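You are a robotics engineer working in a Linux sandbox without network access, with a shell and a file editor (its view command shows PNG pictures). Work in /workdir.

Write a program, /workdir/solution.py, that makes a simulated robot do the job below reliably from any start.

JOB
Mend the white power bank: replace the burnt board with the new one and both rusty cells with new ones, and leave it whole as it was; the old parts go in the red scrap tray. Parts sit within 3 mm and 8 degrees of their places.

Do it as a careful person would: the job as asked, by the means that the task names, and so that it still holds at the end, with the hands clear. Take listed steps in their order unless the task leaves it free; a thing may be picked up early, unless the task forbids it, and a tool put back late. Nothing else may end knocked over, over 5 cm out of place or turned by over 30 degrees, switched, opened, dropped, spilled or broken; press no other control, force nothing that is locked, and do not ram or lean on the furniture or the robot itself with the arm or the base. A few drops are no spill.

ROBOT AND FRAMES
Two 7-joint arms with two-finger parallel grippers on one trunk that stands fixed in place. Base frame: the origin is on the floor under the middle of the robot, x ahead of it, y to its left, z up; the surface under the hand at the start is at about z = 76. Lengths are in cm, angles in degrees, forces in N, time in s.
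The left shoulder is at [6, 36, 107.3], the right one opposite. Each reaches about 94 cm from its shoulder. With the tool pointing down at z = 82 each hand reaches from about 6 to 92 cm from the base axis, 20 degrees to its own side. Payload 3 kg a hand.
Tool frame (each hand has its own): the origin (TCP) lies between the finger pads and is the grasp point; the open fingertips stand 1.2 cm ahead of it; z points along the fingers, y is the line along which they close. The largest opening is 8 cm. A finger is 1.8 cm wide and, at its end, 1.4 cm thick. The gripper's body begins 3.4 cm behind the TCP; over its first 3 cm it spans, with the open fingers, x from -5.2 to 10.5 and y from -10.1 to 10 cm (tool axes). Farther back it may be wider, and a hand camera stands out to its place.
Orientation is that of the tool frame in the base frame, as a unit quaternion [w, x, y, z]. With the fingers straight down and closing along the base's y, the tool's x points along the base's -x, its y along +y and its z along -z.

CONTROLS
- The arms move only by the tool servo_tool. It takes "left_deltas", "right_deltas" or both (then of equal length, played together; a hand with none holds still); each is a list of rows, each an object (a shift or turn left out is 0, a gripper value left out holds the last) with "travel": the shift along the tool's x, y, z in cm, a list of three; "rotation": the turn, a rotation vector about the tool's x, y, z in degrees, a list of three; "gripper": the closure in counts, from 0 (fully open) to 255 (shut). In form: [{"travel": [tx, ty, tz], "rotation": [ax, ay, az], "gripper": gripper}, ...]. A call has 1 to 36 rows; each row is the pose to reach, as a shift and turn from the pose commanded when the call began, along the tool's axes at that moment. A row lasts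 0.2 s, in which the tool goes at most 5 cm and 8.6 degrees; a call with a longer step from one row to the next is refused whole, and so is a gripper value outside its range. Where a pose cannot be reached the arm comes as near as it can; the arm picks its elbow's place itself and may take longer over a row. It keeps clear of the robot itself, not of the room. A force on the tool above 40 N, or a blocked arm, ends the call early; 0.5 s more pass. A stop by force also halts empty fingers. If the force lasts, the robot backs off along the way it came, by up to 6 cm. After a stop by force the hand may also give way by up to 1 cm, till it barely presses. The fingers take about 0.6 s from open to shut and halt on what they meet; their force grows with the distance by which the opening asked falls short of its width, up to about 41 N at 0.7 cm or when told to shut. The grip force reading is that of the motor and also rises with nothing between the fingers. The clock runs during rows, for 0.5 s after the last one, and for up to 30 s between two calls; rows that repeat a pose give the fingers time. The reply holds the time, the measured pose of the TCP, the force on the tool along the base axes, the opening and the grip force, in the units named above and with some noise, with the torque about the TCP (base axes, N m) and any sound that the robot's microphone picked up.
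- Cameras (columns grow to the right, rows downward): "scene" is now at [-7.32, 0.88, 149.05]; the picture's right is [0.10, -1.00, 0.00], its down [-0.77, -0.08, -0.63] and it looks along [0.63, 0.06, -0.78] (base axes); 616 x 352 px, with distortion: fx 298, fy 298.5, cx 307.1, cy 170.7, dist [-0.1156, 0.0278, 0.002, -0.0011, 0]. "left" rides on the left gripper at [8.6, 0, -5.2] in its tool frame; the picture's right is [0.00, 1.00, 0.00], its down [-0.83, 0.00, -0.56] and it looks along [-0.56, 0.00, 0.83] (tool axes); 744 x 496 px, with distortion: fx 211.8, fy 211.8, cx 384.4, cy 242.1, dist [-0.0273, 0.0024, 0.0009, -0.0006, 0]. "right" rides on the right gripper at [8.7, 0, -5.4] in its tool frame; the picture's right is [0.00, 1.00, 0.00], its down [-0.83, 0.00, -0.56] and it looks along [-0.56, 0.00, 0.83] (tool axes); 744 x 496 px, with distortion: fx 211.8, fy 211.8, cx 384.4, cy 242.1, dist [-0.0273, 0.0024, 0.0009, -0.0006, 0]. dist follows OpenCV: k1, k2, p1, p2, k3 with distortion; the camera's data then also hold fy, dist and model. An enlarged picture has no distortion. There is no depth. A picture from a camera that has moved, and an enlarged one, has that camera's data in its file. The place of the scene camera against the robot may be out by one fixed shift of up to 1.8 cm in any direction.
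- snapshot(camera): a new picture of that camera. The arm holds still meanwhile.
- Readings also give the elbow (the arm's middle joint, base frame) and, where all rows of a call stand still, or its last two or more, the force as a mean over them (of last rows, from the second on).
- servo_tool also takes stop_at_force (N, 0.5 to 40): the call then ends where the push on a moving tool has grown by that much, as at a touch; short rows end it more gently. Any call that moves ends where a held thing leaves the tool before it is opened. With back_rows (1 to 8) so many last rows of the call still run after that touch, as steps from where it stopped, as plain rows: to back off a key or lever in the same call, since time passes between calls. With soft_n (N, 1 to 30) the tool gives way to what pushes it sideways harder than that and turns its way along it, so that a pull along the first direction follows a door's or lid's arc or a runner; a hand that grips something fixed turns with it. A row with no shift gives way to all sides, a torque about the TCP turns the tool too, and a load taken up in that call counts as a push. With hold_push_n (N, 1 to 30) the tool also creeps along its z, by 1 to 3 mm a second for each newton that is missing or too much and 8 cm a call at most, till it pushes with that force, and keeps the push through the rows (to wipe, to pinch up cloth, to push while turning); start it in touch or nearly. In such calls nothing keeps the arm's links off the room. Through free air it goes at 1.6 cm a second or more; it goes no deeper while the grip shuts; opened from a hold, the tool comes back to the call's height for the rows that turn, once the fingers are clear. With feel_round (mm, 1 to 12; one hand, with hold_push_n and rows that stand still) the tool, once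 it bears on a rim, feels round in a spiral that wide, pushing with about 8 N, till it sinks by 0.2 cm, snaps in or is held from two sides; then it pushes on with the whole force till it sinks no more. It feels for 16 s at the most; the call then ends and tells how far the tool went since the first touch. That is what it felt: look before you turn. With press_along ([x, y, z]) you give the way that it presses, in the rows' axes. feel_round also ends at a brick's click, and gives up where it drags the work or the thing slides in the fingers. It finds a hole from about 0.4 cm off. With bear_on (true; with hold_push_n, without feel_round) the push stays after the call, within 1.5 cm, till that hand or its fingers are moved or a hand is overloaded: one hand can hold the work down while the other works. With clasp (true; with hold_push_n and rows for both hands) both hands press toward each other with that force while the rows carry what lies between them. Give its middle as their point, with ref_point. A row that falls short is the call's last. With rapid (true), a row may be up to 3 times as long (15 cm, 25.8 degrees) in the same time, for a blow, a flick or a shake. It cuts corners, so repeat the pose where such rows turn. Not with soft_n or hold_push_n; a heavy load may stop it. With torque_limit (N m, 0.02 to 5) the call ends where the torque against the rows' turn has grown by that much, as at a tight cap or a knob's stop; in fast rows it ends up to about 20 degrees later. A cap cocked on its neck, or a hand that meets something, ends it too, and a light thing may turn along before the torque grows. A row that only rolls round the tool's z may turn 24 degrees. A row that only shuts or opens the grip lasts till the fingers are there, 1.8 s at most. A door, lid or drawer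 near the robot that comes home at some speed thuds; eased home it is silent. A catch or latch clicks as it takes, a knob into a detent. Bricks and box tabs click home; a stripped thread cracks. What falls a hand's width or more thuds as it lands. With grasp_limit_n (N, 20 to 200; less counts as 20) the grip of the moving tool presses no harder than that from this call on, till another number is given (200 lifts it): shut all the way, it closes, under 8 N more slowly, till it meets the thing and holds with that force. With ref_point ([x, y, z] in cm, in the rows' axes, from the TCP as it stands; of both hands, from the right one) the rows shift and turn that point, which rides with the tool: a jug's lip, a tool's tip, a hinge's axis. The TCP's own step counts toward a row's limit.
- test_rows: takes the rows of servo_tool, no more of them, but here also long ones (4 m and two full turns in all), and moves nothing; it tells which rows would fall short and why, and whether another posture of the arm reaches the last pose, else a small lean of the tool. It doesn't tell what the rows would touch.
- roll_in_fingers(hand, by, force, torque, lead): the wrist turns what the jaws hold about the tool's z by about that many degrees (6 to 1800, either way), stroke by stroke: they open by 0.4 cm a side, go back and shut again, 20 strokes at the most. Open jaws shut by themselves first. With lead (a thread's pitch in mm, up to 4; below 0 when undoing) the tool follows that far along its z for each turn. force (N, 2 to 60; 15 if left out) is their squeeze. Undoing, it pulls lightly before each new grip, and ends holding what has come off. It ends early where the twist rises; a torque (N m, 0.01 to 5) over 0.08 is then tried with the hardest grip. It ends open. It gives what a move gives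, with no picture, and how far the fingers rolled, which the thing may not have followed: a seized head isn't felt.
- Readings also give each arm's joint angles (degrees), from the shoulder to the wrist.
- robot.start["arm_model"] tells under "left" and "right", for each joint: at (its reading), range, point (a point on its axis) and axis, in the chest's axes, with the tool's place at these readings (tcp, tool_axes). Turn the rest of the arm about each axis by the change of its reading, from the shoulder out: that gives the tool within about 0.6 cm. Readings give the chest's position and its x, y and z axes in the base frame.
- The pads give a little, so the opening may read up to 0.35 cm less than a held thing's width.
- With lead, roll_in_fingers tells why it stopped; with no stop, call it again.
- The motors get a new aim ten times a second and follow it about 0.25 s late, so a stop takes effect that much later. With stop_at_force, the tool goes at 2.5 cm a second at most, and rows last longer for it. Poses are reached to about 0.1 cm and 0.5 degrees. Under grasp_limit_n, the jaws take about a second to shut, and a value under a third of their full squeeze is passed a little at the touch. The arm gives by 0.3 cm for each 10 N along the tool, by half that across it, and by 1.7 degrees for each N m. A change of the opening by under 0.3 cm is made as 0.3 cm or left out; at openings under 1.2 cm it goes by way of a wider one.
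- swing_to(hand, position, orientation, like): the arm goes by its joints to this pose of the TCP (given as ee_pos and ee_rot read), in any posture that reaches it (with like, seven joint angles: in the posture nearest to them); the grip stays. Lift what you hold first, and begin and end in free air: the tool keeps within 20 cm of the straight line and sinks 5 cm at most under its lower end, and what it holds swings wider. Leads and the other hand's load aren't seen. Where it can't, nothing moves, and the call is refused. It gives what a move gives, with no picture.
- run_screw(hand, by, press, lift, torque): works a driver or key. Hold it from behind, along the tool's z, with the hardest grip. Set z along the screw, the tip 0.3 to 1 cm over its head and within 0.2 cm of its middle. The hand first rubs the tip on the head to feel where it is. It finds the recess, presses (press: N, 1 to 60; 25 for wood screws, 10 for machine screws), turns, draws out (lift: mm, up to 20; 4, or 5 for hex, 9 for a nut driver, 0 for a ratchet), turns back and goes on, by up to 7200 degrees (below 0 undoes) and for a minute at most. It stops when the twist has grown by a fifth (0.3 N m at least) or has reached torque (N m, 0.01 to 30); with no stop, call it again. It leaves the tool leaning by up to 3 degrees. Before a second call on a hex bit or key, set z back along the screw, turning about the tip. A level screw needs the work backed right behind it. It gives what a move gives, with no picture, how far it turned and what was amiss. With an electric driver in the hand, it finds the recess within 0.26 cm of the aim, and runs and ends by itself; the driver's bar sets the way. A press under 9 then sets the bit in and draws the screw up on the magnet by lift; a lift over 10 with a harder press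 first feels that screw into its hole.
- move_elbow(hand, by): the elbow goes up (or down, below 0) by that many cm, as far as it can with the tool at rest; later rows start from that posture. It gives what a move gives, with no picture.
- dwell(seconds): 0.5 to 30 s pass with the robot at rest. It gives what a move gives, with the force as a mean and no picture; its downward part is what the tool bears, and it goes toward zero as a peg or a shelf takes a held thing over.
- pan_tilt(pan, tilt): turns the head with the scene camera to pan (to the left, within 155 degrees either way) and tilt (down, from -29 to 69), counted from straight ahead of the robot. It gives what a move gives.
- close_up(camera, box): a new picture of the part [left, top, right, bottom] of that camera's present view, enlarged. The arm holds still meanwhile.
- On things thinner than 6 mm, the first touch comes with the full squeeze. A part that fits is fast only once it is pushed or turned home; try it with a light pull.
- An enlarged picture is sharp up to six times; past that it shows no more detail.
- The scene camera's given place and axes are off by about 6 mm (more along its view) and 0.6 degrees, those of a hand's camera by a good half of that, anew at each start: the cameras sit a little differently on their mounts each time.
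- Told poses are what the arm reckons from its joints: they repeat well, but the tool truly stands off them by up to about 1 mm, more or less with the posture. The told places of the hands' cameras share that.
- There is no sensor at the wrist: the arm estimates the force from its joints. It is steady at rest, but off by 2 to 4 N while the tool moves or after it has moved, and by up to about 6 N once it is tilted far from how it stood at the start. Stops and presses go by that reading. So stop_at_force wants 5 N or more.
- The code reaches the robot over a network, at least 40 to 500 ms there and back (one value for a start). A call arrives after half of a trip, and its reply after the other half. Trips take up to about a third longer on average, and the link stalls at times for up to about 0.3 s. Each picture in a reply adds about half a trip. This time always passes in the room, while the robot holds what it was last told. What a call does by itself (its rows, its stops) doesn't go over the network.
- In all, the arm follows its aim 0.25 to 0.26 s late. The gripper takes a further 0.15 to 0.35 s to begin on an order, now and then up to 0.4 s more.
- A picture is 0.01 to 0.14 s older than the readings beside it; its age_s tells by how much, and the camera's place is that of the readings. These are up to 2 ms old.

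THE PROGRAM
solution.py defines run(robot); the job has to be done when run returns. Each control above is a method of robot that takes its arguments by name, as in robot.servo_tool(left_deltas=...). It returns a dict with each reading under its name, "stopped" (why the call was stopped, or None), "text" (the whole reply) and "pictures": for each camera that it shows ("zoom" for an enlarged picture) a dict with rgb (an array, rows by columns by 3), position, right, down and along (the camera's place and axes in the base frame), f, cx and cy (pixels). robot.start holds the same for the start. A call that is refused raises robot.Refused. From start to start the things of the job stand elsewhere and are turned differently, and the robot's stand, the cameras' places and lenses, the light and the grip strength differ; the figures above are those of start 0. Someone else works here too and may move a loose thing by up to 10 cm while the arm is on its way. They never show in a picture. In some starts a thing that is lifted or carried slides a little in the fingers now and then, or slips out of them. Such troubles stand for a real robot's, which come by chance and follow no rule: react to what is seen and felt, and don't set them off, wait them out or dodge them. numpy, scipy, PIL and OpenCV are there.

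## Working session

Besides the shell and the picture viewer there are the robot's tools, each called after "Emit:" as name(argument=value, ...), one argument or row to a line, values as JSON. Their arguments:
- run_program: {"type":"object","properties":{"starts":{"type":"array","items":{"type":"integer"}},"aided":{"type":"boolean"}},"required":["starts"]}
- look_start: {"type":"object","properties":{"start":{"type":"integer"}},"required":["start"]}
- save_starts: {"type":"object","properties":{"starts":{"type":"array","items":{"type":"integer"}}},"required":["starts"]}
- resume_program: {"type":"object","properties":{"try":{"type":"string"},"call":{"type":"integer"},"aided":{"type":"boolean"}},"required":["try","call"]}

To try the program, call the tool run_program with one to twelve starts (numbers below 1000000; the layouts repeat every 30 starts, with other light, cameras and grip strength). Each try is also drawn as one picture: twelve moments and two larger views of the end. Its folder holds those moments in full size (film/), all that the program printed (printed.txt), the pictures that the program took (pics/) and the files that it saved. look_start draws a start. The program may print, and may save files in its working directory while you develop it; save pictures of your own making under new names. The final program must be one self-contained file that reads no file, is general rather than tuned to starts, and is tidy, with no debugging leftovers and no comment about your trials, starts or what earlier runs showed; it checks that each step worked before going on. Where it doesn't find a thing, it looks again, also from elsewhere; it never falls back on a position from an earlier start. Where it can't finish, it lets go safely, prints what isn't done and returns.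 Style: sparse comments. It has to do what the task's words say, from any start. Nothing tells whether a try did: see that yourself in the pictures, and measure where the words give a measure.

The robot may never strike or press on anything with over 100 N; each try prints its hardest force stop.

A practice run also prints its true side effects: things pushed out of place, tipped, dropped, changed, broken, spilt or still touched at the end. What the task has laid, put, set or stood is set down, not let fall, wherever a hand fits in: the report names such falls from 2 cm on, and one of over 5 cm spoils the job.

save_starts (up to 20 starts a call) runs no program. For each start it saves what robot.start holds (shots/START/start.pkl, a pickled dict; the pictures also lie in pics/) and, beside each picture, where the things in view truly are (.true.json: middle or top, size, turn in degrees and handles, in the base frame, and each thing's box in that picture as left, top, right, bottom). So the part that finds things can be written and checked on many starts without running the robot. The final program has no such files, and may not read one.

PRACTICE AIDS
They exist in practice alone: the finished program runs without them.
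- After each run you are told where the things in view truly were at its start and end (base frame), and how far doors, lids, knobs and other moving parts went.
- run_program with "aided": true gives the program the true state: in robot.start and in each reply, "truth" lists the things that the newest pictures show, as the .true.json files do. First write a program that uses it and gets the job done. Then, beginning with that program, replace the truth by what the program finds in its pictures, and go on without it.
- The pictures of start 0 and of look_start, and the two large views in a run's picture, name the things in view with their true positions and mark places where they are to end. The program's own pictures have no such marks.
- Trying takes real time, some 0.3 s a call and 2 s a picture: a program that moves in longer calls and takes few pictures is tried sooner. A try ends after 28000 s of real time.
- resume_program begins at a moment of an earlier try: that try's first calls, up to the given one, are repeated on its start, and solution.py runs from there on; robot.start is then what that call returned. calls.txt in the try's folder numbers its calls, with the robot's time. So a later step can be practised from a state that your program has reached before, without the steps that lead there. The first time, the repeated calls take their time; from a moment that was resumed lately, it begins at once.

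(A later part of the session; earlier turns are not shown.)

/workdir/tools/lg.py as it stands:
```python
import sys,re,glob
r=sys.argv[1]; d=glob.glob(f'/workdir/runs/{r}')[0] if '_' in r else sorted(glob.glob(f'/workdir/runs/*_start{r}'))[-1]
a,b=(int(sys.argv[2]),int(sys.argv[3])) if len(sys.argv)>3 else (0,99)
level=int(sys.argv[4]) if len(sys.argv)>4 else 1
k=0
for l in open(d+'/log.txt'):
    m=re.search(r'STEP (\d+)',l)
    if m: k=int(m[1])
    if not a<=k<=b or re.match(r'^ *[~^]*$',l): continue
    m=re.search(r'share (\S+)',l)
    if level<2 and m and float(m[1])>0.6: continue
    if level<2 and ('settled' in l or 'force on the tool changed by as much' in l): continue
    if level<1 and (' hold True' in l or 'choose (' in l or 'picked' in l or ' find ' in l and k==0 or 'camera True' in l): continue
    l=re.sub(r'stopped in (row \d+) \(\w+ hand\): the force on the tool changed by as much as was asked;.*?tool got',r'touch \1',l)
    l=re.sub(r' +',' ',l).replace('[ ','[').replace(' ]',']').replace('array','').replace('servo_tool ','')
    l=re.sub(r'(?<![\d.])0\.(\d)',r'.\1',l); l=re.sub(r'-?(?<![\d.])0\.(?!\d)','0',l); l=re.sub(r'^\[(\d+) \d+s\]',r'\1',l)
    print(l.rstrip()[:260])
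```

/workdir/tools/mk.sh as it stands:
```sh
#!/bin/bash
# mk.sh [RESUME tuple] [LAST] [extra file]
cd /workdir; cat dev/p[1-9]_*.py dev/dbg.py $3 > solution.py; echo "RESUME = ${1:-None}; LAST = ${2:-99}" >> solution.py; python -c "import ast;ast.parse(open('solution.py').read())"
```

```bash
cd /workdir && python tools/lg.py 032_start150 11 14 0 | cut -c1-200; tools/mk.sh "('030_start162',10)" 10
```

```text
258 STEP 11 fitting the new board (real 4s)
264 traces agree -.47
264 traces agree -.50
264 plan new board right None None
266 plan new board right (([0 , -1.6, 0 , 90.]), 4.65, 18) [63.19 -18.49 78.99 -.26 .08 23.16]
278 fit005 BOARD v1 sp.05 share .34 d [-.02 .03 .04 -.09 -.02 .06] at [63.15 -18.45 80.99] h113.1 l.1
278 fit006 BOARD v1 sp.40 share .35 d [-.04 .03 .28 -.04 .06 0] at [63.16 -18.44 80.75] h113.2 l.1
278 fit007 BOARD v1 sp.40 share .35 d [-.12 .07 -.1 3.13 -2.56 -.23] at [63.37 -18.44 80.44] h113.4 l4.2
278 fit008 BOARD v1 sp.40 share .34 d [-.22 -.03 -.01 -2.29 4.46 .54] at [63.39 -18.37 80.44] h113.0 l2.1
278 fit009 BOARD v1 sp.40 share .28 d [.55 .03 -.28 -1.77 -7.7 .55] at [62.95 -18.43 79.94] h112.8 l7.9
278 fit010 BOARD v1 sp.40 share .29 d [.18 .03 -.22 1.94 .09 0] at [62.8 -18.56 80.16] h112.8 l7.7
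278 fit011 BOARD v1 sp.40 share .31 d [-.86 0 -.28 .45 .31 .26] at [63.92 -18.18 79.21] h112.9 l.7
278 fit012 BOARD v1 sp.40 share .32 d [-.05 -.03 -.04 -.23 -13.2 .52] at [64.66 -17.89 79.53] h112.4 l12.9
278 fit013 BOARD v1 sp.40 share .40 d [-.09 -.07 -.12 -5.72 5.47 .8] at [63.05 -18.43 81.16] h112.1 l7.8
278 fit014 BOARD v1 sp.40 share .38 d [-.01 0 0 .05 .57 .15] at [63.06 -18.44 81.17] h111.9 l8.2
278 fit015 BOARD v1 sp.40 share .33 d [.07 .08 -.09 3.77 1.83 -1.39] at [63.38 -18.44 80.46] h114.6 l12.7
278 fit016 BOARD v1 sp.40 share .33 d [-.2 .01 -.22 -2.17 12.83 .87] at [63.09 -18.48 80.68] h114.3 l1.6
278 fit017 BOARD v1 sp.40 share .29 d [-.36 -.03 -.47 1.31 2.62 .44] at [63.73 -18.34 80.14] h112.8 l11.5
278 fit018 BOARD v1 sp.40 share .33 d [.32 .08 -.61 .04 9.32 -.97] at [63.03 -18.54 80.68] h114.0 l2.6
278 fit019 BOARD v1 sp.40 share .29 d [-.31 -.01 -.45 -5.77 7.59 1.19] at [63.19 -18.08 79.42] h111.6 l8.4
278 fit020 BOARD v1 sp.40 share .32 d [.04 -.01 .09 -3.88 .46 .86] at [63.07 -17.92 79.36] h110.7 l11.0
278 fit021 BOARD v1 sp.40 share .46 d [-.37 -.1 .18 -9.58 13.82 1.27] at [63.42 -18.19 80.87] h110.8 l9.2
278 fit022 BOARD v1 sp.40 share .40 d [.6 -.01 -.33 -.14 -.64 .39] at [62.89 -18.43 81.21] h110.5 l9.4
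278 fit023 BOARD v1 sp.40 share .35 d [-.28 -.02 -.25 -2.27 1.72 .53] at [62.97 -18.49 80.65] h112.6 l15.8
278 fit024 BOARD v1 sp.40 share .41 d [-.19 -.06 -.33 -1.77 3.51 .38] at [63.03 -18.45 81.] h112.1 l19.6
278 fit025 BOARD v1 sp.40 share .33 d [-.52 0 -.72 -1.31 8.4 .23] at [62.86 -18.54 80.49] h112.9 l22.4
278 fit026 BOARD v1 sp.40 share .37 d [-.76 .02 -.32 1.85 12.93 -.07] at [63.14 -18.46 80.92] h112.9 l35.3
278 fit027 BOARD v1 sp.40 share .29 d [-.4 -.03 -.57 3.99 -12.12 .28] at [63.97 -18.44 79.56] h112.5 l4.5
278 fit028 BOARD v1 sp.40 share .35 d [-.29 .07 -.43 -2.87 -1.19 -.58] at [64.21 -18.09 79.99] h113.0 l1.4
278 fit029 BOARD v1 sp.40 share .42 d [-.31 -.04 .03 -4.17 1.39 .3] at [63.01 -18.46 81.06] h112.9 l15.9
278 fit030 BOARD v1 sp.40 share .42 d [-.1 0 .11 -.43 7.3 0] at [62.92 -18.49 80.98] h112.3 l23.1
278 fit031 BOARD v1 sp.40 share .32 d [.15 -.04 -.66 -3.77 16.97 .75] at [63.05 -18.42 81.06] h111.9 l11.5
278 fit032 BOARD v1 sp.40 share .45 d [-.68 -.07 .22 -5.87 10.76 .33] at [63.39 -18.19 80.89] h110.4 l9.0
278 fit033 BOARD v1 sp.40 share .28 d [.46 -.01 -.63 2.85 1.05 -.65] at [63.4 -18.53 80.43] h113.9 l27.1
278 fit034 BOARD v1 sp.40 share .34 d [-.32 .12 0 -1.09 6.45 -.23] at [63.4 -18.35 80.41] h114.4 l20.6
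278 fit035 BOARD v1 sp.40 share .35 d [-.23 .04 .32 -6.77 -21.21 -.44] at [64.96 -17.24 79.31] h114.9 l49.7
278 fit036 BOARD v1 sp.40 share .32 d [.32 0 .33 11.38 -3.07 -1.07] at [65.07 -17.85 79.07] h116.0 l52.2
278 fit037 BOARD v1 sp.40 share .33 d [-.25 -.01 .42 -4.25 9.41 .17] at [63.79 -18.11 80.69] h112.7 l19.0
278 fit038 BOARD v1 sp.40 share .47 d [-.17 -.1 -.33 -4.34 17.87 1.34] at [63.37 -18.25 80.9] h109.4 l7.8
278 fit039 BOARD v1 sp.40 share .41 d [-.98 .03 -.16 -.08 7.07 -.26] at [63.13 -18.46 80.78] h113.5 l35.0
278 fit040 BOARD v1 sp.40 share .42 d [-.1 0 -.08 .18 4.19 .03] at [63.09 -18.47 80.86] h113.4 l39.2
278 fit041 BOARD v1 sp.40 share .38 d [-.48 -.01 -.92 -.82 -3.84 .05] at [63.07 -18.48 80.69] h113.2 l24.1
278 fit042 BOARD v1 sp.40 share .37 d [-.07 -.02 -.27 -3.72 7.54 .51] at [62.86 -18.45 80.99] h112.3 l32.0
278 fit043 BOARD v1 sp.40 share .30 d [-.7 .02 -.28 1.22 -.49 -.72] at [63.16 -18.54 79.39] h113.9 l27.5
278 fit044 BOARD v1 sp.40 share .32 d [-1.06 -.02 -1.06 -.93 7.86 .59] at [63.73 -18.27 80.49] h113.4 l35.3
278 fit045 BOARD v1 sp.40 share .39 d [-.76 .01 .44 -1.23 2.66 .14] at [63.09 -18.46 80.82] h113.0 l30.7
278 fit046 BOARD v1 sp.40 share .43 d [-.14 -.01 -.07 -.15 2.12 -.07] at [63.16 -18.43 80.89] h113.1 l32.8
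278 fit047 BOARD v1 sp.40 share .39 d [.1 .02 -.37 .28 -5.02 -.05] at [64.2 -18.02 81.26] h113.2 l50.0
278 fit048 BOARD v1 sp.40 share .39 d [-.05 .01 .2 1.76 -8.07 .31] at [64.43 -17.96 81.23] h112.8 l58.1
278 fit049 BOARD v1 sp.40 share .39 d [.11 .01 .31 -.28 -11.82 .45] at [64.5 -17.89 80.05] h112.8 l56.8
278 fit050 BOARD v1 sp.40 share .32 d [1.05 -.01 -.04 -1.05 .02 .27] at [63.52 -18.28 80.1] h112.5 l56.8
278 fit051 BOARD v1 sp.40 share .39 d [.04 .05 .27 -7.81 -21.6 -.84] at [64.94 -17.2 79.77] h115.5 l67.0
278 fit052 BOARD v1 sp.40 share .40 d [-.29 -.04 .17 -.08 .4 .84] at [65.22 -17.16 79.58] h114.6 l66.6
278 fit053 BOARD v1 sp.40 share .38 d [-.15 0 .41 -5.25 23.33 .13] at [63.76 -18.1 80.73] h112.0 l22.2
278 fit054 BOARD v1 sp.40 share .41 d [-.56 -.05 -.09 -4.26 15.57 .15] at [63.76 -18. 80.71] h109.9 l10.4
278 fit055 BOARD v1 sp.40 share .42 d [-.69 .03 -.4 -.01 -11.94 -.3] at [63.11 -18.47 81.] h113.5 l33.0
278 fit056 BOARD v1 sp.40 share .41 d [-.02 -.02 .28 -1.44 2.64 .29] at [63.06 -18.47 80.72] h113.2 l35.7
278 fit057 BOARD v1 sp.40 share .40 d [-.65 .02 -1.02 -.03 -11.46 .05] at [63.19 -18.44 80.94] h113.2 l33.5
278 fit058 BOARD v1 sp.40 share .39 d [.08 -.02 .2 -1.32 2.16 .09] at [63.05 -18.48 80.73] h113.0 l35.7
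278 fit059 BOARD v1 sp.40 share .33 d [-.79 -.02 -.19 6.56 -3.03 -.19] at [63.17 -18.9 79.55] h113.2 l42.4
278 fit060 BOARD v1 sp.40 share .30 d [-.54 .03 -.26 1.52 -12.04 -.58] at [64.28 -18.49 79.86] h112.3 l30.8
278 fit061 BOARD v1 sp.40 share .42 d [-.69 .03 .37 -.24 -11.1 -.04] at [62.96 -18.52 80.93] h113.3 l33.9
278 fit062 BOARD v1 sp.40 share .40 d [-.42 -.01 .23 -.92 1.9 .33] at [63.29 -18.36 80.7] h112.9 l35.8
282 fit063 BOARD v1 sp.05 share .35 d [-.02 .03 0 -.15 0 .22] at [42.94 2.02 84.67] h-120.5 l.4
282 fit064 BOARD v1 sp.40 share .40 d [-.03 .02 -.37 -.12 4.44 .09] at [43.04 1.97 85.04] h-120.3 l4.2
282 fit065 BOARD v1 sp.40 share .35 d [-.14 .03 -.71 -1.93 4.45 .23] at [42.95 1.93 84.69] h-120.5 l4.7
282 fit066 BOARD v1 sp.40 share .44 d [-.33 -.06 .12 -1.34 13.4 .12] at [42.98 1.93 84.63] h-121.2 l17.9
282 fit067 BOARD v1 sp.40 share .29 d [-.11 .01 -.49 .22 6.8 .54] at [43.18 1.92 83.78] h-120.8 l6.6
282 fit068 BOARD v1 sp.40 share .29 d [.31 .09 -.38 -2.24 1.56 -.74] at [43.42 1.57 84.17] h-120.0 l8.4
282 fit069 BOARD v1 sp.40 share .28 d [.06 -.01 -.76 -4.6 8.37 .64] at [43.34 1.48 83.39] h-121.2 l9.4
282 fit070 BOARD v1 sp.40 share .26 d [-.37 0 -.13 -2.62 .38 0] at [42.98 1.54 83.54] h-121.2 l11.3
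282 fit071 BOARD v1 sp.40 share .41 d [-.38 -.01 .1 -3.54 17.85 .05] at [43.02 1.92 84.65] h-120.8 l18.0
282 fit072 BOARD v1 sp.40 share .38 d [.12 -.03 .02 -1.82 .33 .39] at [43.12 1.83 84.63] h-121.2 l18.8
282 fit073 BOARD v1 sp.40 share .32 d [-.06 .04 .02 1.56 1.41 -.5] at [42.65 2.25 83.99] h-119.7 l12.9
282 fit074 BOARD v1 sp.40 share .36 d [.3 0 -.86 -2.25 5.14 .05] at [43.04 1.92 84.83] h-119.7 l7.8
282 fit075 BOARD v1 sp.40 share .38 d [-.1 -.07 -.99 -2.68 -7.97 1.77] at [42.2 2.43 84.39] h-121.8 l22.4
282 fit076 BOARD v1 sp.40 share .38 d [-.16 -.04 -.41 -2.44 11.88 .68] at [42.39 2.28 84.67] h-123.3 l11.3
282 fit077 BOARD v1 sp.40 share .27 d [-.32 .03 -.49 -7.6 7.14 .05] at [42.5 1.72 83.13] h-120.7 l10.4
282 fit078 BOARD v1 sp.40 share .25 d [-.39 .02 -.09 -.64 2.07 -.27] at [42.24 1.81 83.22] h-120.8 l9.7
282 fit079 BOARD v1 sp.40 share .37 d [.06 .02 -.07 -.79 8.89 .49] at [42.89 2.04 84.75] h-120.8 l5.4
282 fit080 BOARD v1 sp.40 share .41 d [.08 -.02 -.33 -.4 -22.55 .56] at [42.48 2.3 85.23] h-120.9 l27.9
282 fit081 BOARD v1 sp.40 share .33 d [-.29 0 -.3 -1.42 1.51 .18] at [43.08 1.91 84.33] h-120.4 l15.3
282 fit082 BOARD v1 sp.40 share .40 d [-.35 -.07 -.08 -5.06 4.18 .75] at [42.84 1.93 84.45] h-121.5 l20.6
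282 fit083 BOARD v1 sp.40 share .25 d [.04 .01 -.58 -4.68 2.97 .02] at [43.34 1.54 83.93] h-120.4 l17.4
282 fit084 BOARD v1 sp.40 share .39 d [-.45 -.08 -.77 .94 14.66 .16] at [43.5 1.58 84.91] h-121.6 l31.6
282 fit085 BOARD v1 sp.40 share .26 d [-.37 .01 -.84 .07 5.2 -.26] at [43.26 1.86 83.51] h-120.0 l19.0
282 fit086 BOARD v1 sp.40 share .33 d [-.15 0 -.84 -1.83 9.92 .26] at [43.5 1.63 84.46] h-120.4 l28.9
282 fit087 BOARD v1 sp.40 share .42 d [-.07 .03 -.23 1.73 3.93 -.65] at [43.34 1.85 84.98] h-119.5 l17.8
282 fit088 BOARD v1 sp.40 share .39 d [.06 -.01 -.02 -.55 3.64 -.1] at [43.46 1.78 85.02] h-119.4 l21.4
282 fit089 BOARD v1 sp.40 share .36 d [-.49 -.05 -.27 -5.73 12.6 .58] at [42.25 2.28 84.33] h-121.4 l16.6
282 fit090 BOARD v1 sp.40 share .42 d [-.14 -.06 -.48 .02 17.2 .46] at [42.68 2.11 84.67] h-123.5 l5.3
282 fit091 BOARD v1 sp.40 share .36 d [-.55 0 -.87 -.64 8.58 .08] at [42.22 2.44 84.25] h-120.4 l19.7
282 fit092 BOARD v1 sp.40 share .44 d [.15 -.14 -.55 -7.95 12.07 1.87] at [42.66 2.04 84.69] h-123.2 l11.2
282 fit093 BOARD v1 sp.40 share .27 d [-.2 0 -.25 -6.2 7.24 1.02] at [42.37 1.96 82.96] h-121.6 l21.8
282 fit094 BOARD v1 sp.40 share .30 d [.39 .03 -.47 -6.05 -1.23 .28] at [42.46 1.48 83.49] h-121.7 l25.1
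282 fit095 BOARD v1 sp.40 share .39 d [.07 .01 -.37 -1.14 .05 .29] at [42.39 2.34 85.23] h-120.5 l28.2
282 fit096 BOARD v1 sp.40 share .38 d [.11 -.02 .18 -1.23 -6.99 .46] at [42.39 2.34 85.13] h-120.8 l35.3
282 fit097 BOARD v1 sp.40 share .39 d [-.75 .03 -.35 .11 3.7 -.16] at [43.06 1.96 84.56] h-120.1 l31.5
282 fit098 BOARD v1 sp.40 share .39 d [.03 .06 -.14 .95 -7.04 -.47] at [42.9 2.02 84.7] h-119.7 l24.4
282 fit099 BOARD v1 sp.40 share .36 d [-.25 .05 -.76 -.13 -3.87 -.28] at [43.21 1.84 84.18] h-120.0 l23.9
282 fit100 BOARD v1 sp.40 share .39 d [-.71 0 -.27 -.07 10.47 -.09] at [42.92 2.01 84.54] h-119.9 l34.4
282 fit101 BOARD v1 sp.40 share .25 d [-.01 .02 -.85 -.52 -2.17 -.26] at [43.46 1.69 83.58] h-120.0 l25.6
282 fit102 BOARD v1 sp.40 share .41 d [-.5 0 -1.07 -.04 7.63 -.35] at [43.33 1.78 84.76] h-119.7 l33.2
282 fit103 BOARD v1 sp.40 share .38 d [-.38 .03 -.36 -.77 -15.28 -.48] at [42.93 2.02 85.08] h-119.7 l12.5
282 fit104 BOARD v1 sp.40 share .33 d [.13 -.07 .35 -9.02 -8.66 1.46] at [42.83 1.95 84.76] h-120.3 l10.5
282 fit105 BOARD v1 sp.40 share .38 d [.46 -.12 -.82 -6.68 2.88 1.94] at [42.47 2.27 85.21] h-122.3 l42.7
282 fit106 BOARD v1 sp.40 share .34 d [0 .02 .06 .97 -.52 .09] at [42.47 2.28 85.15] h-122.4 l43.1
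282 fit107 BOARD v1 sp.40 share .34 d [.33 .04 -.28 2.63 -2.82 -.77] at [42.24 2.53 84.07] h-119.6 l48.1
282 fit108 BOARD v1 sp.40 share .34 d [-.12 .06 -.68 -5.05 -10.47 -.51] at [41.68 2.56 84.95] h-119.1 l58.6
282 fit109 BOARD v1 sp.40 share .37 d [.04 .04 .17 -4.72 -19.13 -1.39] at [41.04 2.79 83.41] h-118.1 l64.6
282 fit110 BOARD v1 sp.40 share .39 d [.01 -.01 -.12 -.78 1.3 .16] at [41.09 2.73 83.48] h-118.3 l63.3
282 fit111 BOARD v1 sp.40 share .34 d [-.74 -.06 .53 -2.98 7.82 .5] at [41.53 2.9 84.46] h-120.9 l37.5
282 fit112 BOARD v1 sp.40 share .38 d [-.49 -.06 .35 -6.5 15.63 1.] at [41.49 2.76 83.73] h-123.6 l23.2
282 fit113 BOARD v1 sp.40 share .37 d [-.57 .03 -.53 .27 -17.69 0] at [42.91 2.05 84.71] h-120.3 l27.1
282 fit114 BOARD v1 sp.40 share .34 d [.4 -.03 .12 -3.6 -9.32 .57] at [43.02 1.92 84.63] h-120.6 l18.1
282 fit115 BOARD v1 sp.40 share .41 d [-.36 -.05 -.79 -3.75 -8.81 1.04] at [43.21 1.74 84.38] h-121.0 l36.2
282 fit116 BOARD v1 sp.40 share .32 d [.23 -.04 .14 -.68 -2.72 .4] at [43.34 1.69 84.23] h-121.2 l33.5
282 fit117 BOARD v1 sp.40 share .28 d [-.36 -.01 -.92 -1.64 -3.62 .24] at [43.4 1.69 83.89] h-120.4 l41.2
282 fit118 BOARD v1 sp.40 share .39 d [.1 -.1 -.56 -4.33 -4.06 1.65] at [43.3 1.65 84.43] h-121.8 l37.6
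282 fit119 BOARD v1 sp.40 share .43 d [-.35 0 .23 -4.2 -7.88 .48] at [43.44 1.66 84.76] h-120.4 l37.1
282 fit120 BOARD v1 sp.40 share .38 d [-.02 -.04 .21 -3.03 -3.73 .37] at [43.32 1.69 84.52] h-120.4 l33.9
285 lower short -.03 [.05 0 .03 -.14 -.09 .27]
288 fit121 BOARD v1 sp.20 share .29 d [.07 -.03 -.08 -.18 -.33 2.22] at [42.96 1.91 75.89] h-118.0 l.5
288 fit122 BOARD v1 sp.40 share .34 d [.01 -.26 .01 -1.19 -.29 -11.66] at [42.79 2.09 75.98] h-131.9 l1.3
288 LOST new board in lay line 1426
288 RECOVER new board loose
318 overviews 1
318 likeness SHELL [1.19]
318 likeness TRAY [1.21]
318 find BOARD 1.26 (([42.88, 1.86, 76.64]), 'h43 l1')
322 traces agree .42
322 traces agree .46
324 plan new board right (([0 , -1.6, 0 , -180.]), .24, .0) [42.9 1.97 77.55 -1.02 -.89 41.11]
345 lower short .04 [-.03 -.07 -.04 -.01 .07 .01]
348 seated True True [.04 .03 .02 .08 .3 .26]
348 STEP 14 clearing the hands (real 285s)
350 END [41.8 47.1 56.2 148.6 35.6 72.6 96.9]
```

Emit:
resume_program(
  try="030_start162",
  call=248,
  aided=true,
)

```text
start 162: the program ran to its end; ended at 592 s after 127 calls; force stops 1, the hardest at 40 N; side effects: none; picture: runs/033_start162/film.png
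truly, at the start (base frame, cm): green cell middle [62.5, -12.2, 79.2], turned -43.0 degrees; green cell middle [62.4, -17.4, 79.2], turned 48.0 degrees; new board middle [53.9, -12.5, 78.0], turned 78.0 degrees; white outer shell middle [55.0, 6.0, 83.5], turned -90.0 degrees; burnt board middle [55.0, 6.0, 86.4], turned -90.0 degrees; scrap top [55.0, 24.5, 76.4], turned -90.0 degrees; new parts stand middle [53.4, -10.6, 76.7], turned -91.0 degrees; alcohol dish middle [74.0, -18.0, 84.4], slid to -0.0 (shut 0.0, open 0.7); alcohol dispenser middle [74.0, -18.0, 79.7], turned 90.0 degrees; warming plate dial middle [73.0, 30.8, 79.1], turned to -90.0 degrees (shut -90.0, open 90.0); warming plate key middle [73.6, 25.2, 79.3], slid to -0.0 (shut 0.0, open 0.2); blue bench vice middle [55.9, 6.0, 78.0], turned -90.0 degrees; red scrap tray middle [55.0, 24.5, 77.2], turned -90.0 degrees; glue tin lid middle [74.0, -8.0, 77.7], turned 90.0 degrees; tin of ultraviolet glue middle [74.0, -8.0, 77.0], turned 90.0 degrees; tool pot middle [74.5, 1.2, 80.9], turned 90.0 degrees
truly, at the end (base frame, cm): green cell middle [55.0, 9.1, 82.0], turned -50.0 degrees; green cell middle [55.0, 7.1, 82.0], turned -90.0 degrees; green cell middle [55.0, 5.0, 82.0], turned 94.0 degrees; green cell middle [55.0, 2.9, 82.0], turned -90.0 degrees; orange cell spacer middle [41.4, 8.9, 77.2], turned -85.0 degrees; new board middle [53.9, -12.5, 78.0], turned 78.0 degrees; white outer shell middle [42.8, -24.0, 79.8], turned -90.0 degrees; burnt board middle [55.1, 26.9, 77.0], turned 0.0 degrees; rusty cell middle [54.5, 30.2, 77.3], turned -93.0 degrees; rusty cell middle [55.8, 19.7, 77.3], turned 91.0 degrees; scrap top [55.0, 24.8, 76.4], turned -90.0 degrees; red scrap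 tray middle [55.0, 24.8, 77.2], turned -90.0 degrees; ultraviolet lamp box key middle [73.7, 53.0, 77.9], slid to -0.0 (shut 0.0, open 0.2)
truly, parts that move: alcohol dish slides from 0 (shut) to 7 (open) mm: -0 at the start, -0 to -0 on the way, -0 at the end; warming plate dial turns from -90 (shut) to 90 (open) degrees: -90 at the start, -90 to -90 on the way, -90 at the end; warming plate key slides from 0 (shut) to 2 (open) mm: -0 at the start, -0 to -0 on the way, -0 at the end; screen cleaner spray trigger turns from 0 (shut) to 20 (open) degrees: -0 at the start, -0 to -0 on the way, -0 at the end; ultraviolet lamp box key slides from 0 (shut) to 2 (open) mm: -0 at the start, -0 to -0 on the way, -0 at the end; cell charger key slides from 0 (shut) to 2 (open) mm: -0 at the start, -0 to -0 on the way, -0 at the end; ultraviolet box lid turns from 0 (shut) to 100 (open) degrees: -0 at the start, -0 to -0 on the way, -0 at the end
Stopped: there is no way to take the spacer. Not done: putting the spacer back.
```

```bash
cd /workdir && python tools/lg.py 033_start162 10 14 0 | cut -c1-200
```

```text
248 STEP 10 putting the spacer back (real 452s)
254 plan spacer left None None
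254 plan spacer left None None
256 plan shell left (([0 , -6.1, 0 , -180.]), 2.85, .0) [41. 6.14 82.05 .24 0 -89.84]
269 fit008 SHELL v1 sp.05 share .44 d [.03 0 .02 -.01 .08 .03] at [40.63 6.11 81.49] h93.6 l.1
269 fit009 SHELL v1 sp.40 share .43 d [-.12 0 -.36 .02 8.04 -.08] at [40.57 6.81 81.92] h93.7 l8.0
269 hold False [.02 0 .94 -.07 .45 .1] w 2.83
276 lower short -.09 [.06 -.22 .09 -.08 .2 .19]
281 plan spacer left (([0 , -1.42, 0 , -180.]), 2.3, .0) [43.19 8.76 78.26 5.81 -11.29 -85.97]
286 fit016 SPACER v2 sp.40 share .53 d [.03 .06 -.08 -.27 .56 .03] at [43.42 8.92 76.81] h94.5 l11.8
286 fit019 SPACER v2 sp.80 share .55 d [.05 .06 -.11 -.23 1.55 .04] at [43.42 8.93 76.79] h94.4 l11.4
288 {} STOP: stopped in row 1 (left hand): the force on the tool passed its limit at 40 N (the readings are from after the stop); the commanded pose is now the measured one [] [43.25, 8.84, 78.86] F [
290 LOST spacer in pick line 1301
290 RECOVER spacer loose
319 overviews 1
319 likeness SHELL [1.08]
319 likeness TRAY [1.16]
319 likeness BOARD [1.32]
319 find SPACER 1.49 (([40.96, 8.62, 77.1]), 'h-87 l1')
321 plan spacer right (([0 , -1.42, 0 , 0]), 2.3, .0) [40.97 8.62 77.78 .56 .09 93.38]
326 fit021 SPACER v2 sp.40 share .57 d [-.08 0 -.27 -.36 2.62 .05] at [41.18 8.64 76.67] h94.2 l3.7
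326 fit022 SPACER v2 sp.20 share .53 d [-.08 0 -.27 -.12 2.42 .01] at [41.17 8.64 76.67] h94.2 l3.5
326 fit023 SPACER v2 sp.40 share .55 d [-.08 0 -.28 -.35 2.59 .01] at [41.18 8.64 76.67] h94.2 l3.7
326 fit024 SPACER v2 sp.80 share .58 d [-.09 0 -.25 3.94 2.44 .08] at [41.12 8.62 76.7] h94.3 l5.1
331 LOST spacer in pick line 1301
331 RECOVER spacer loose
365 overviews 2
365 likeness SHELL [1.09]
365 likeness TRAY [1.16]
365 likeness BOARD [1.31]
365 find SPACER 1.00 (([41.54, 8.67, 77.53]), 'h95 l57')
367 fit025 SPACER v1 sp.40 share .49 d [-.12 .16 -.13 -2.69 1.72 -2.67] at [40.76 8.46 77.16] h95.3 l54.1
367 fit026 SPACER v1 sp.20 share .54 d [.27 .18 -.08 -2.91 -1.5 -.28] at [40.75 8.89 77.21] h94.0 l53.9
367 fit027 SPACER v1 sp.40 share .48 d [.08 -.34 -.42 7.27 -2.26 .49] at [40.71 8.72 76.7] h93.7 l64.2
370 plan spacer left None None
370 plan spacer left None None
370 Traceback (most recent call last):
 File "solution.py", line 1763, in g
 try: return f()
 File "solution.py", line 1607, in <lambda>
 ('putting the spacer back', lambda: self.mount(self.spacer)),
 File "solution.py", line 1539, in mount
 return thing.state == 'mounted' or self.take(thing, self.seats) and self.seat(thing)
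 File "solution.py", line 1356, in take
 raise Trouble(f'there is no way to take the {thing.name}')
<run_path>.Trouble: there is no way to take the spacer
373 END [41.8 46.6 34.8 149.3 47.5 123.7 54.1]
```

```bash
cd /workdir && ls && wc -l dev/p[1-6]_*.py && ls runs | tail -20 && cat tools/mk.sh
```

```text
dev
dev_bak_0931
dev_bak_1055
pics
runs
shots
solution.py
start0
tools
  158 dev/p1_geom.py
  220 dev/p2_models.py
  264 dev/p3_vision.py
  161 dev/p4_arm.py
   95 dev/p5_bench.py
  740 dev/p6_job.py
 1638 total
028_start1020
028_start1036
028_start1037
028_start1042
028_start1043
028_start1045
028_start1047
028_start1048
029_start1047
030_start150
030_start153
030_start157
030_start162
030_start166
030_start171
030_start173
030_start178
031_start150
032_start150
033_start162
#!/bin/bash
# mk.sh [RESUME tuple] [LAST] [extra file]
cd /workdir; cat dev/p[1-9]_*.py dev/dbg.py $3 > solution.py; echo "RESUME = ${1:-None}; LAST = ${2:-99}" >> solution.py; python -c "import ast;ast.parse(open('solution.py').read())"
```

```bash
cd /workdir && cat dev/p1_geom.py dev/p2_models.py
```

```text
"""Mends the power bank: new board, new cells, old parts into the scrap tray."""
import contextlib
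import copy
import functools
import heapq
import itertools
from dataclasses import dataclass, field

import cv2
import numpy as np
from scipy import ndimage
from scipy.sparse.csgraph import connected_components
from scipy.spatial import cKDTree
from scipy.spatial.transform import Rotation

BENCH = 76.0
random = np.random.default_rng(0)
inv = np.linalg.inv


class Trouble(Exception):
    """The job cannot go on."""


class Setback(Exception):
    """A step has to be tried again."""


class Lost(Setback):
    """A thing is not where it was thought to be."""


# ---------------------------------------------------------------- poses

def pose(p=(0, 0, 0), R=np.eye(3)):
    p, R = np.asarray(p, float), np.asarray(R, float)
    T = np.zeros(np.broadcast_shapes(p.shape[:-1], R.shape[:-2]) + (4, 4))
    T[..., :3, :3], T[..., :3, 3], T[..., 3, 3] = R, p, 1
    return T


def shift(x=0.0, y=0.0, z=0.0):
    return pose((x, y, z))


def twist(v):
    """Pose from a shift and a rotation vector in degrees."""
    v = np.array(v, float)
    return pose(v[..., :3], Rotation.from_rotvec(v[..., 3:], degrees=True).as_matrix())


def untwist(T):
    return np.r_[T[:3, 3], Rotation.from_matrix(T[:3, :3]).as_rotvec(degrees=True)]


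def turn(x=0.0, y=0.0, z=0.0):
    return twist((0, 0, 0, x, y, z))


def apply(T, P):
    """The points P moved by one pose, or by each of many."""
    return np.asarray(P, float) @ T[..., :3, :3].swapaxes(-1, -2) + (T[:, None, :3, 3] if T.ndim == 3 else T[:3, 3])


def raised(T, height):
    return shift(z=height) @ T


def norm(v):
    return np.linalg.norm(v, axis=-1)


def unit(v):
    return v / (norm(v)[..., None] + 1e-12)


def heading(T):
    return np.degrees(np.arctan2(T[1, 0], T[0, 0]))


def lean(T):
    return np.degrees(np.arccos(np.clip(T[..., 2, 2], -1, 1)))


def wrap(degrees):
    return (degrees + 180) % 360 - 180


def grid(*axes):
    return np.stack(np.meshgrid(*axes, indexing='ij'), -1).reshape(-1, len(axes))


# ---------------------------------------------------------------- shapes

class Solid:
    """A convex stack of rounded rectangles: (z, half length, half width, corner radius, x, y)."""

    def __init__(self, rings, mark=False, seen=True):
        steps = 6 if max(ring[3] for ring in rings) > 0 else 0
        corner = np.repeat(np.arange(4), steps + 1)
        a = np.radians(90 * corner + np.tile(np.linspace(0, 90, steps + 1), 4))
        sx, sy = np.array([1, -1, -1, 1])[corner], np.array([1, 1, -1, -1])[corner]
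        V = np.array([np.c_[x + sx * (hx - r + 1e-4) + r * np.cos(a), y + sy * (hy - r + 1e-4) + r * np.sin(a),
                            np.full(len(a), z)] for z, hx, hy, r, x, y in rings])
        up, ahead = np.array([0, 0, 1.0]), np.roll(V, -1, 1)
        side = unit(np.cross(ahead[:-1] - V[:-1], V[1:] - V[:-1]))
        cap = np.broadcast_to(up, (1,) + V.shape[1:])
        faces = np.concatenate([-cap, side, cap])

        def rows(*parts):
            return np.concatenate([part.reshape(-1, 3) for part in parts])

        self.a, self.b = rows(V, V[:-1]), rows(ahead, V[1:])
        self.left, self.right = rows(faces[:-1], side), rows(faces[1:], np.roll(side, 1, 1))
        self.sharp = (self.left * self.right).sum(1) < 0.8
        self.corners = rows(V)
        self.normals = rows(side, up, -up)
        self.offsets = (self.normals * rows(V[:-1], V[-1, 0], V[0, 0])).sum(1)
        self.mark, self.seen = mark, seen

    def edges(self, eye):
        sight = unit(eye - self.a)
        left, right = (sight * self.left).sum(1) > 0, (sight * self.right).sum(1) > 0
        shown = sight[:, 2] > 0.2 if self.mark else (left != right) | (left & self.sharp)
        return self.a[shown], self.b[shown]

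    def hides(self, eye, P, grow):
        rate = (P - eye) @ self.normals.T
        t = (self.offsets + grow - self.normals @ eye) / np.where(rate == 0, 1e-12, rate)
        return np.where(rate < 0, t, 0).max(1).clip(0) < np.where(rate >= 0, t, 1).min(1).clip(None, 1)


def block(hx, hy, z0, z1, r=0.0, x=0.0, y=0.0, seen=True):
    return Solid([(z0, hx, hy, r, x, y), (z1, hx, hy, r, x, y)], seen=seen)


def lathe(profile, x=0.0):
    return Solid([(z, r, r, r, x, 0) for z, r in profile])


def outline(hx, hy, z, r, x=0.0):
    return Solid([(z, hx, hy, r, x, 0)], mark=True)


def circle(r, z, x=0.0):
    return outline(r, r, z, r, x)


def skin(solids, gap=0.4):
    """Points spread over the solids."""
    points = []
    for solid in solids:
        if not solid.mark:
            low, high = solid.corners.min(0), solid.corners.max(0)
            P = grid(*[np.linspace(a, b, int((b - a) / gap) + 2) for a, b in zip(low, high)])
            outside = (P @ solid.normals.T - solid.offsets).max(1)
            points += [P[(outside < 0.01) & (outside > -gap / 2)], solid.corners]
    return np.concatenate(points)


# ---------------------------------------------------------------- colours

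def ramp(value, low, high):
    return np.clip((value - low) / (high - low), 0, 1)


def brightness(r, g, b):
    return 16 * np.exp((r + g + b) / 6)


def warmth(r, g, b):
    return r - b


def greenness(r, g, b):
    return 2 * g - r - b


def redness(r, g, b):
    return r - 3 * g + 2 * b


def green(r, g, b):
    return ramp(g - np.maximum(r, b), 0.05, 0.22)


def vivid(r, g, b):
    return ramp(g - np.maximum(r, b), 0.38, 0.55)


def blue(r, g, b):
    return ramp(b - r, 0.25, 0.45) * ramp(b - g, 0.08, 0.2)


def red(r, g, b):
    return ramp(r - g, 0.45, 0.65) * ramp(b - g, -0.4, -0.25)


def orange(r, g, b):
    return ramp(r - b, 0.62, 0.85) * ramp(g - b, 0.3, 0.45)


def white(r, g, b):
    return ramp(np.ptp([r, g, b], axis=0), 0.3, 0.18) * ramp(g, 3.9, 4.3)


def rust(r, g, b):
    return ramp(r - b, 0.35, 0.55) * ramp(b - g, -0.1, -0.22)


def dark(r, g, b):
    return ramp(np.maximum(r, b), 4.75, 4.35) * ramp(r - g, 0.2, 0.1)


# ---------------------------------------------------------------- the hand

DOWN = turn(y=180)
PALM = np.concatenate([
    skin([block(2.3, 10.2, -6, -3.4), block(3.2, 10.2, -10.7, -6), block(2.6, 1.8, -8.4, -4.5, x=-2.6),
          block(2.15, 2, -9, -4.7, x=9.15), block(3.5, 2, -10, -7.3, x=3.5)], 1.2),
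    skin([block(7, 7, -16, -11), block(9.5, 9.5, -29, -16)], 2.5)])


def fingers(width):
    def piece(sign, *rings, seen=True):
        return Solid([(z, hx, (far - near) / 2, 0, 0, sign * (width + near + far) / 2)
                      for z, hx, near, far in rings], seen=seen)

    solids = []
    for sign in (-1, 1):
        for near, far in ((0, 0.943), (0.943, 1.413)):
            solids.append(piece(sign, (-0.493, 0.878, near, far), (1.026, 0.878, near, far), (1.22, 0.53, near, far)))
        solids += [piece(sign, (-1.9, 1.005, 1.585, 2.335), (-0.538, 0.905, 0.802, 1.56)),
                   piece(sign, (-3.4, 1.1, 0.6, 2.7), (-1.9, 1.05, 1.3, 2.6), seen=False)]
    return solids + [block(2.2, 10.2, -3.9, -3.4, seen=False)]


TIPS = np.concatenate([solid.corners for solid in fingers(3)[:-1]])


@functools.cache
def hand(*widths):
    return np.concatenate([PALM] + [skin(fingers(width)[:-1], 0.5) for width in widths])


# ---------------------------------------------------------------- the things

@dataclass(eq=False)
class Grip:
    pose: np.ndarray  # of the tool in the thing's frame
    width: float
    opening: float
    cost: float = 0.0
    exact: bool = False  # good for fitting the part into the bank
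    skew: float = 0.0  # the hand comes turned by so much, and the closing pads turn the thing

    @property
    def hand(self):
        return hand(self.width, self.opening)


@dataclass(eq=False)
class Kind:
    """Origin in the middle of the underside, x along the length, z up."""
    solids: list
    probes: list
    rests: list
    grips: list = field(default_factory=list)
    entry: float = 0.0  # how far over its seat it first meets the bank
    spins: tuple = (0,)

    def __post_init__(self):
        self.skin = skin(self.solids)
        self.colour, self.core, _ = self.probes[0]
        self.middle = (self.skin.min(0) + self.skin.max(0)) / 2


def grips(z, width, opening, pitches=(0,), spins=(0, 180), xs=(0,), cost=0.0):
    return [Grip(shift(x, 0, z) @ turn(z=spin) @ DOWN @ turn(y=pitch), width, opening, cost,
                 pitch == spin % 180 == x == 0) for x, spin, pitch in itertools.product(xs, spins, pitches)]


def skewed(straight, wider):
    return [Grip(grip.pose, grip.width, min(grip.opening + wider * abs(skew), 8), grip.cost + abs(skew) / 7, skew=skew)
            for grip in straight for skew in (0, *both(18, 36))]


def both(*values):
    return [sign * value for value in values for sign in (-1, 1)]


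def hoop(hx, hy, heights, count=12):
    a = np.linspace(0, 2 * np.pi, count, endpoint=False)
    ring = np.c_[np.cos(a), np.sin(a)]
    if hx != hy:
        ring = np.clip(ring * [1.1, 2.2], -1, 1)
    return np.concatenate([np.c_[ring * [hx, hy], np.full(count, z)] for z in heights])


def pairs(make):
    return [solid for sign in (-1, 1) for solid in make(sign)]


SLOTS = (-3.15, -1.05, 1.05, 3.15)
CELL_SEAT, SHELL_SEAT, SPACER_SEAT, BOARD_SEAT = 2.8, 3.6, 8.9, 9.78
TRAY_FLOOR = 0.4

VICE = [block(6.58, 5.18, 0, 1.82, 1.0), block(4.7, 1.455, 1.82, 3.6, 0.9, seen=False),
        block(4.39, 1.2, 3.6, 4.1, 0.7, seen=False),
        *pairs(lambda s: [block(5.16, 0.762, 1.82, 3.18, y=s * 2.508), block(4.99, 0.145, 1.82, 3.19, y=s * 1.6)])]
CELL_SOLIDS = [lathe([(0, 0.92), (6.31, 0.92), (6.39, 0.84)]), circle(0.39, 6.48)]
BOARD_SOLIDS = [block(4.0, 1.1, 0, 0.14, 0.3), block(0.43, 0.137, 0.14, 1.175),
                *pairs(lambda s: [block(0.646, 0.266, 0.14, 1.175, x=s * 1.7),
                                  circle(0.256, 0.14, s * 3.24), circle(0.345, 0.14, s * 3.24)])]
CELL_CORE, CELL_HALO = hoop(0.6, 0.6, (0.3, 2.2, 4.2, 6.1), 6), hoop(1.6, 1.6, (-0.6, 2, 4.5, 7.1), 8)
BOARD_CORE = grid(np.linspace(-3.7, 3.7, 8), (-0.85, 0.85), (0.14,))
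BOARD_HALO = hoop(4.6, 1.7, (0.1,), 20)
WAIST_GRIPS = skewed([grip for z in (3.2, 1.7, 4.7)
                      for grip in grips(z, 1.75, 2.6, both(60, 75, 90, 105, 120), (0,), cost=abs(z - 3.2))], 0.05)
END_GRIPS = skewed([Grip(shift(0, side, 3.24) @ turn(y=90) @ turn(z=spin), 6.45, 7.3, 3 + 3 * abs(side))
                    for spin in both(90) for side in (0, *both(0.6))], 0.05)
BOARD_GRIPS = [*grips(1.6, 0.24, 1.6),
               *skewed(grips(1.6, 0.5, 1.8, (0, *both(15)), xs=both(1.7), cost=1), 0.035),
               *skewed(grips(1.72, 0.5, 1.8, both(30, 42), xs=both(1.7), cost=1), 0.035),
               *skewed(grips(1.6, 4.65, 6, (0, *both(8, 15)), (90, 270), cost=2), 0.02),
               *skewed(grips(1.72, 4.65, 6, both(22, 30, 42), (90, 270), cost=2), 0.02)]
RIGHTING = grips(5.7, 1.75, 3.4, (-45,), (0,))[0]  # stands a lying cell up
UPRIGHT, LYING, ROUND = turn(), turn(y=90), tuple(range(0, 360, 15))

CELL = Kind(CELL_SOLIDS, [(green, CELL_CORE, 1.1), (vivid, CELL_CORE, 0.5), (green, CELL_HALO, -1)], [UPRIGHT, LYING],
            [*grips(5, 1.75, 3.4, spins=(0,)), *grips(5.7, 1.75, 3.4, (0, *both(20, 35, 45, 55)), (0,), cost=1),
             *WAIST_GRIPS, *END_GRIPS], 1.3, ROUND)
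RUSTY = Kind(CELL_SOLIDS, [(rust, CELL_CORE, 1.8), (rust, CELL_HALO, -1)], [UPRIGHT, LYING],
             grips(5.9, 1.75, 3.2, (0, *both(20, 30)), (0,)) + WAIST_GRIPS + END_GRIPS, 1.3, ROUND)
BOARD = Kind(BOARD_SOLIDS, [(green, BOARD_CORE, 1.4), (vivid, BOARD_CORE, -0.3), (green, BOARD_HALO, -0.7),
                            (green, grid((-2, -1.4, 1.4, 2), (0,), (1.17,)), -0.3)], [UPRIGHT], BOARD_GRIPS, 0.6)
BURNT = Kind(BOARD_SOLIDS, [(dark, BOARD_CORE, 1.6), (dark, BOARD_HALO, -1)], [UPRIGHT], BOARD_GRIPS, 0.6)
SPACER = Kind([block(4.335, 1.18, 0, 0.88, 0.7),
               *pairs(lambda s: [lathe([(0.88, 0.165), (1.22, 0.165), (1.48, 0.08)], s * 3.24)])],
              [(orange, hoop(3.9, 0.9, (0.2, 0.7)), 1.5), (orange, hoop(5, 1.9, (0.4,), 20), -1)],
              [UPRIGHT], grips(1.42, 2.3, 4), 0.4)
SHELL = Kind([block(4.7, 1.455, 0, 7.69, 0.91), outline(0.425, 0.136, 7.69, 0.05),
              *pairs(lambda s: [outline(0.636, 0.266, 7.69, 0.05, s * 1.7)])],
             [(white, hoop(4.2, 1.1, (0.4, 3.8, 7.3)), 1.8), (white, hoop(5.5, 2.3, (-0.8, 3.8, 8.5)), -1)],
             [UPRIGHT], grips(6.1, 2.85, 5), 7.4)
TRAY = Kind([block(7, 5.5, 0, TRAY_FLOOR, seen=False), outline(6.96, 5.46, 2.5, 1),
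             *pairs(lambda s: [block(7, 0.2, 0, 2.5, y=s * 5.3, seen=False),
                               block(0.2, 5.5, 0, 2.5, x=s * 6.8, seen=False)])],
            [(red, hoop(6.7, 5.2, (2.3,), 32), 1.3), (red, hoop(7.7, 6.2, (2.5,), 32), -1)], [UPRIGHT])
BANK = Kind(VICE, [(blue, grid((-5.8, -2, 2, 5.8), (-4.5, -2.6, 2.6, 4.5), (2.0,)), 1),
                   (blue, hoop(7.8, 6.4, (1.0,), 20), -0.5),
                   (white, hoop(3.9, 0.9, (5, 8, 10.8)), 0.5)], [UPRIGHT])


@dataclass(eq=False)
class Thing:
    name: str
    kind: Kind
    state: str = 'loose'  # or mounted, held, scrapped
    seat: np.ndarray = None  # in the bank's frame
    T: np.ndarray = None
    rough: bool = False  # seen only from afar, so that its tilt and its ends are in doubt

    @property
    def centre(self):
        return apply(self.T, self.kind.middle)

    @property
    def points(self):
        return apply(self.T, self.kind.skin)

    @property
    def floor(self):
        return max(BENCH, self.points[:, 2].min())

    @property
    def body(self):
        return self.kind.solids, self.T
```

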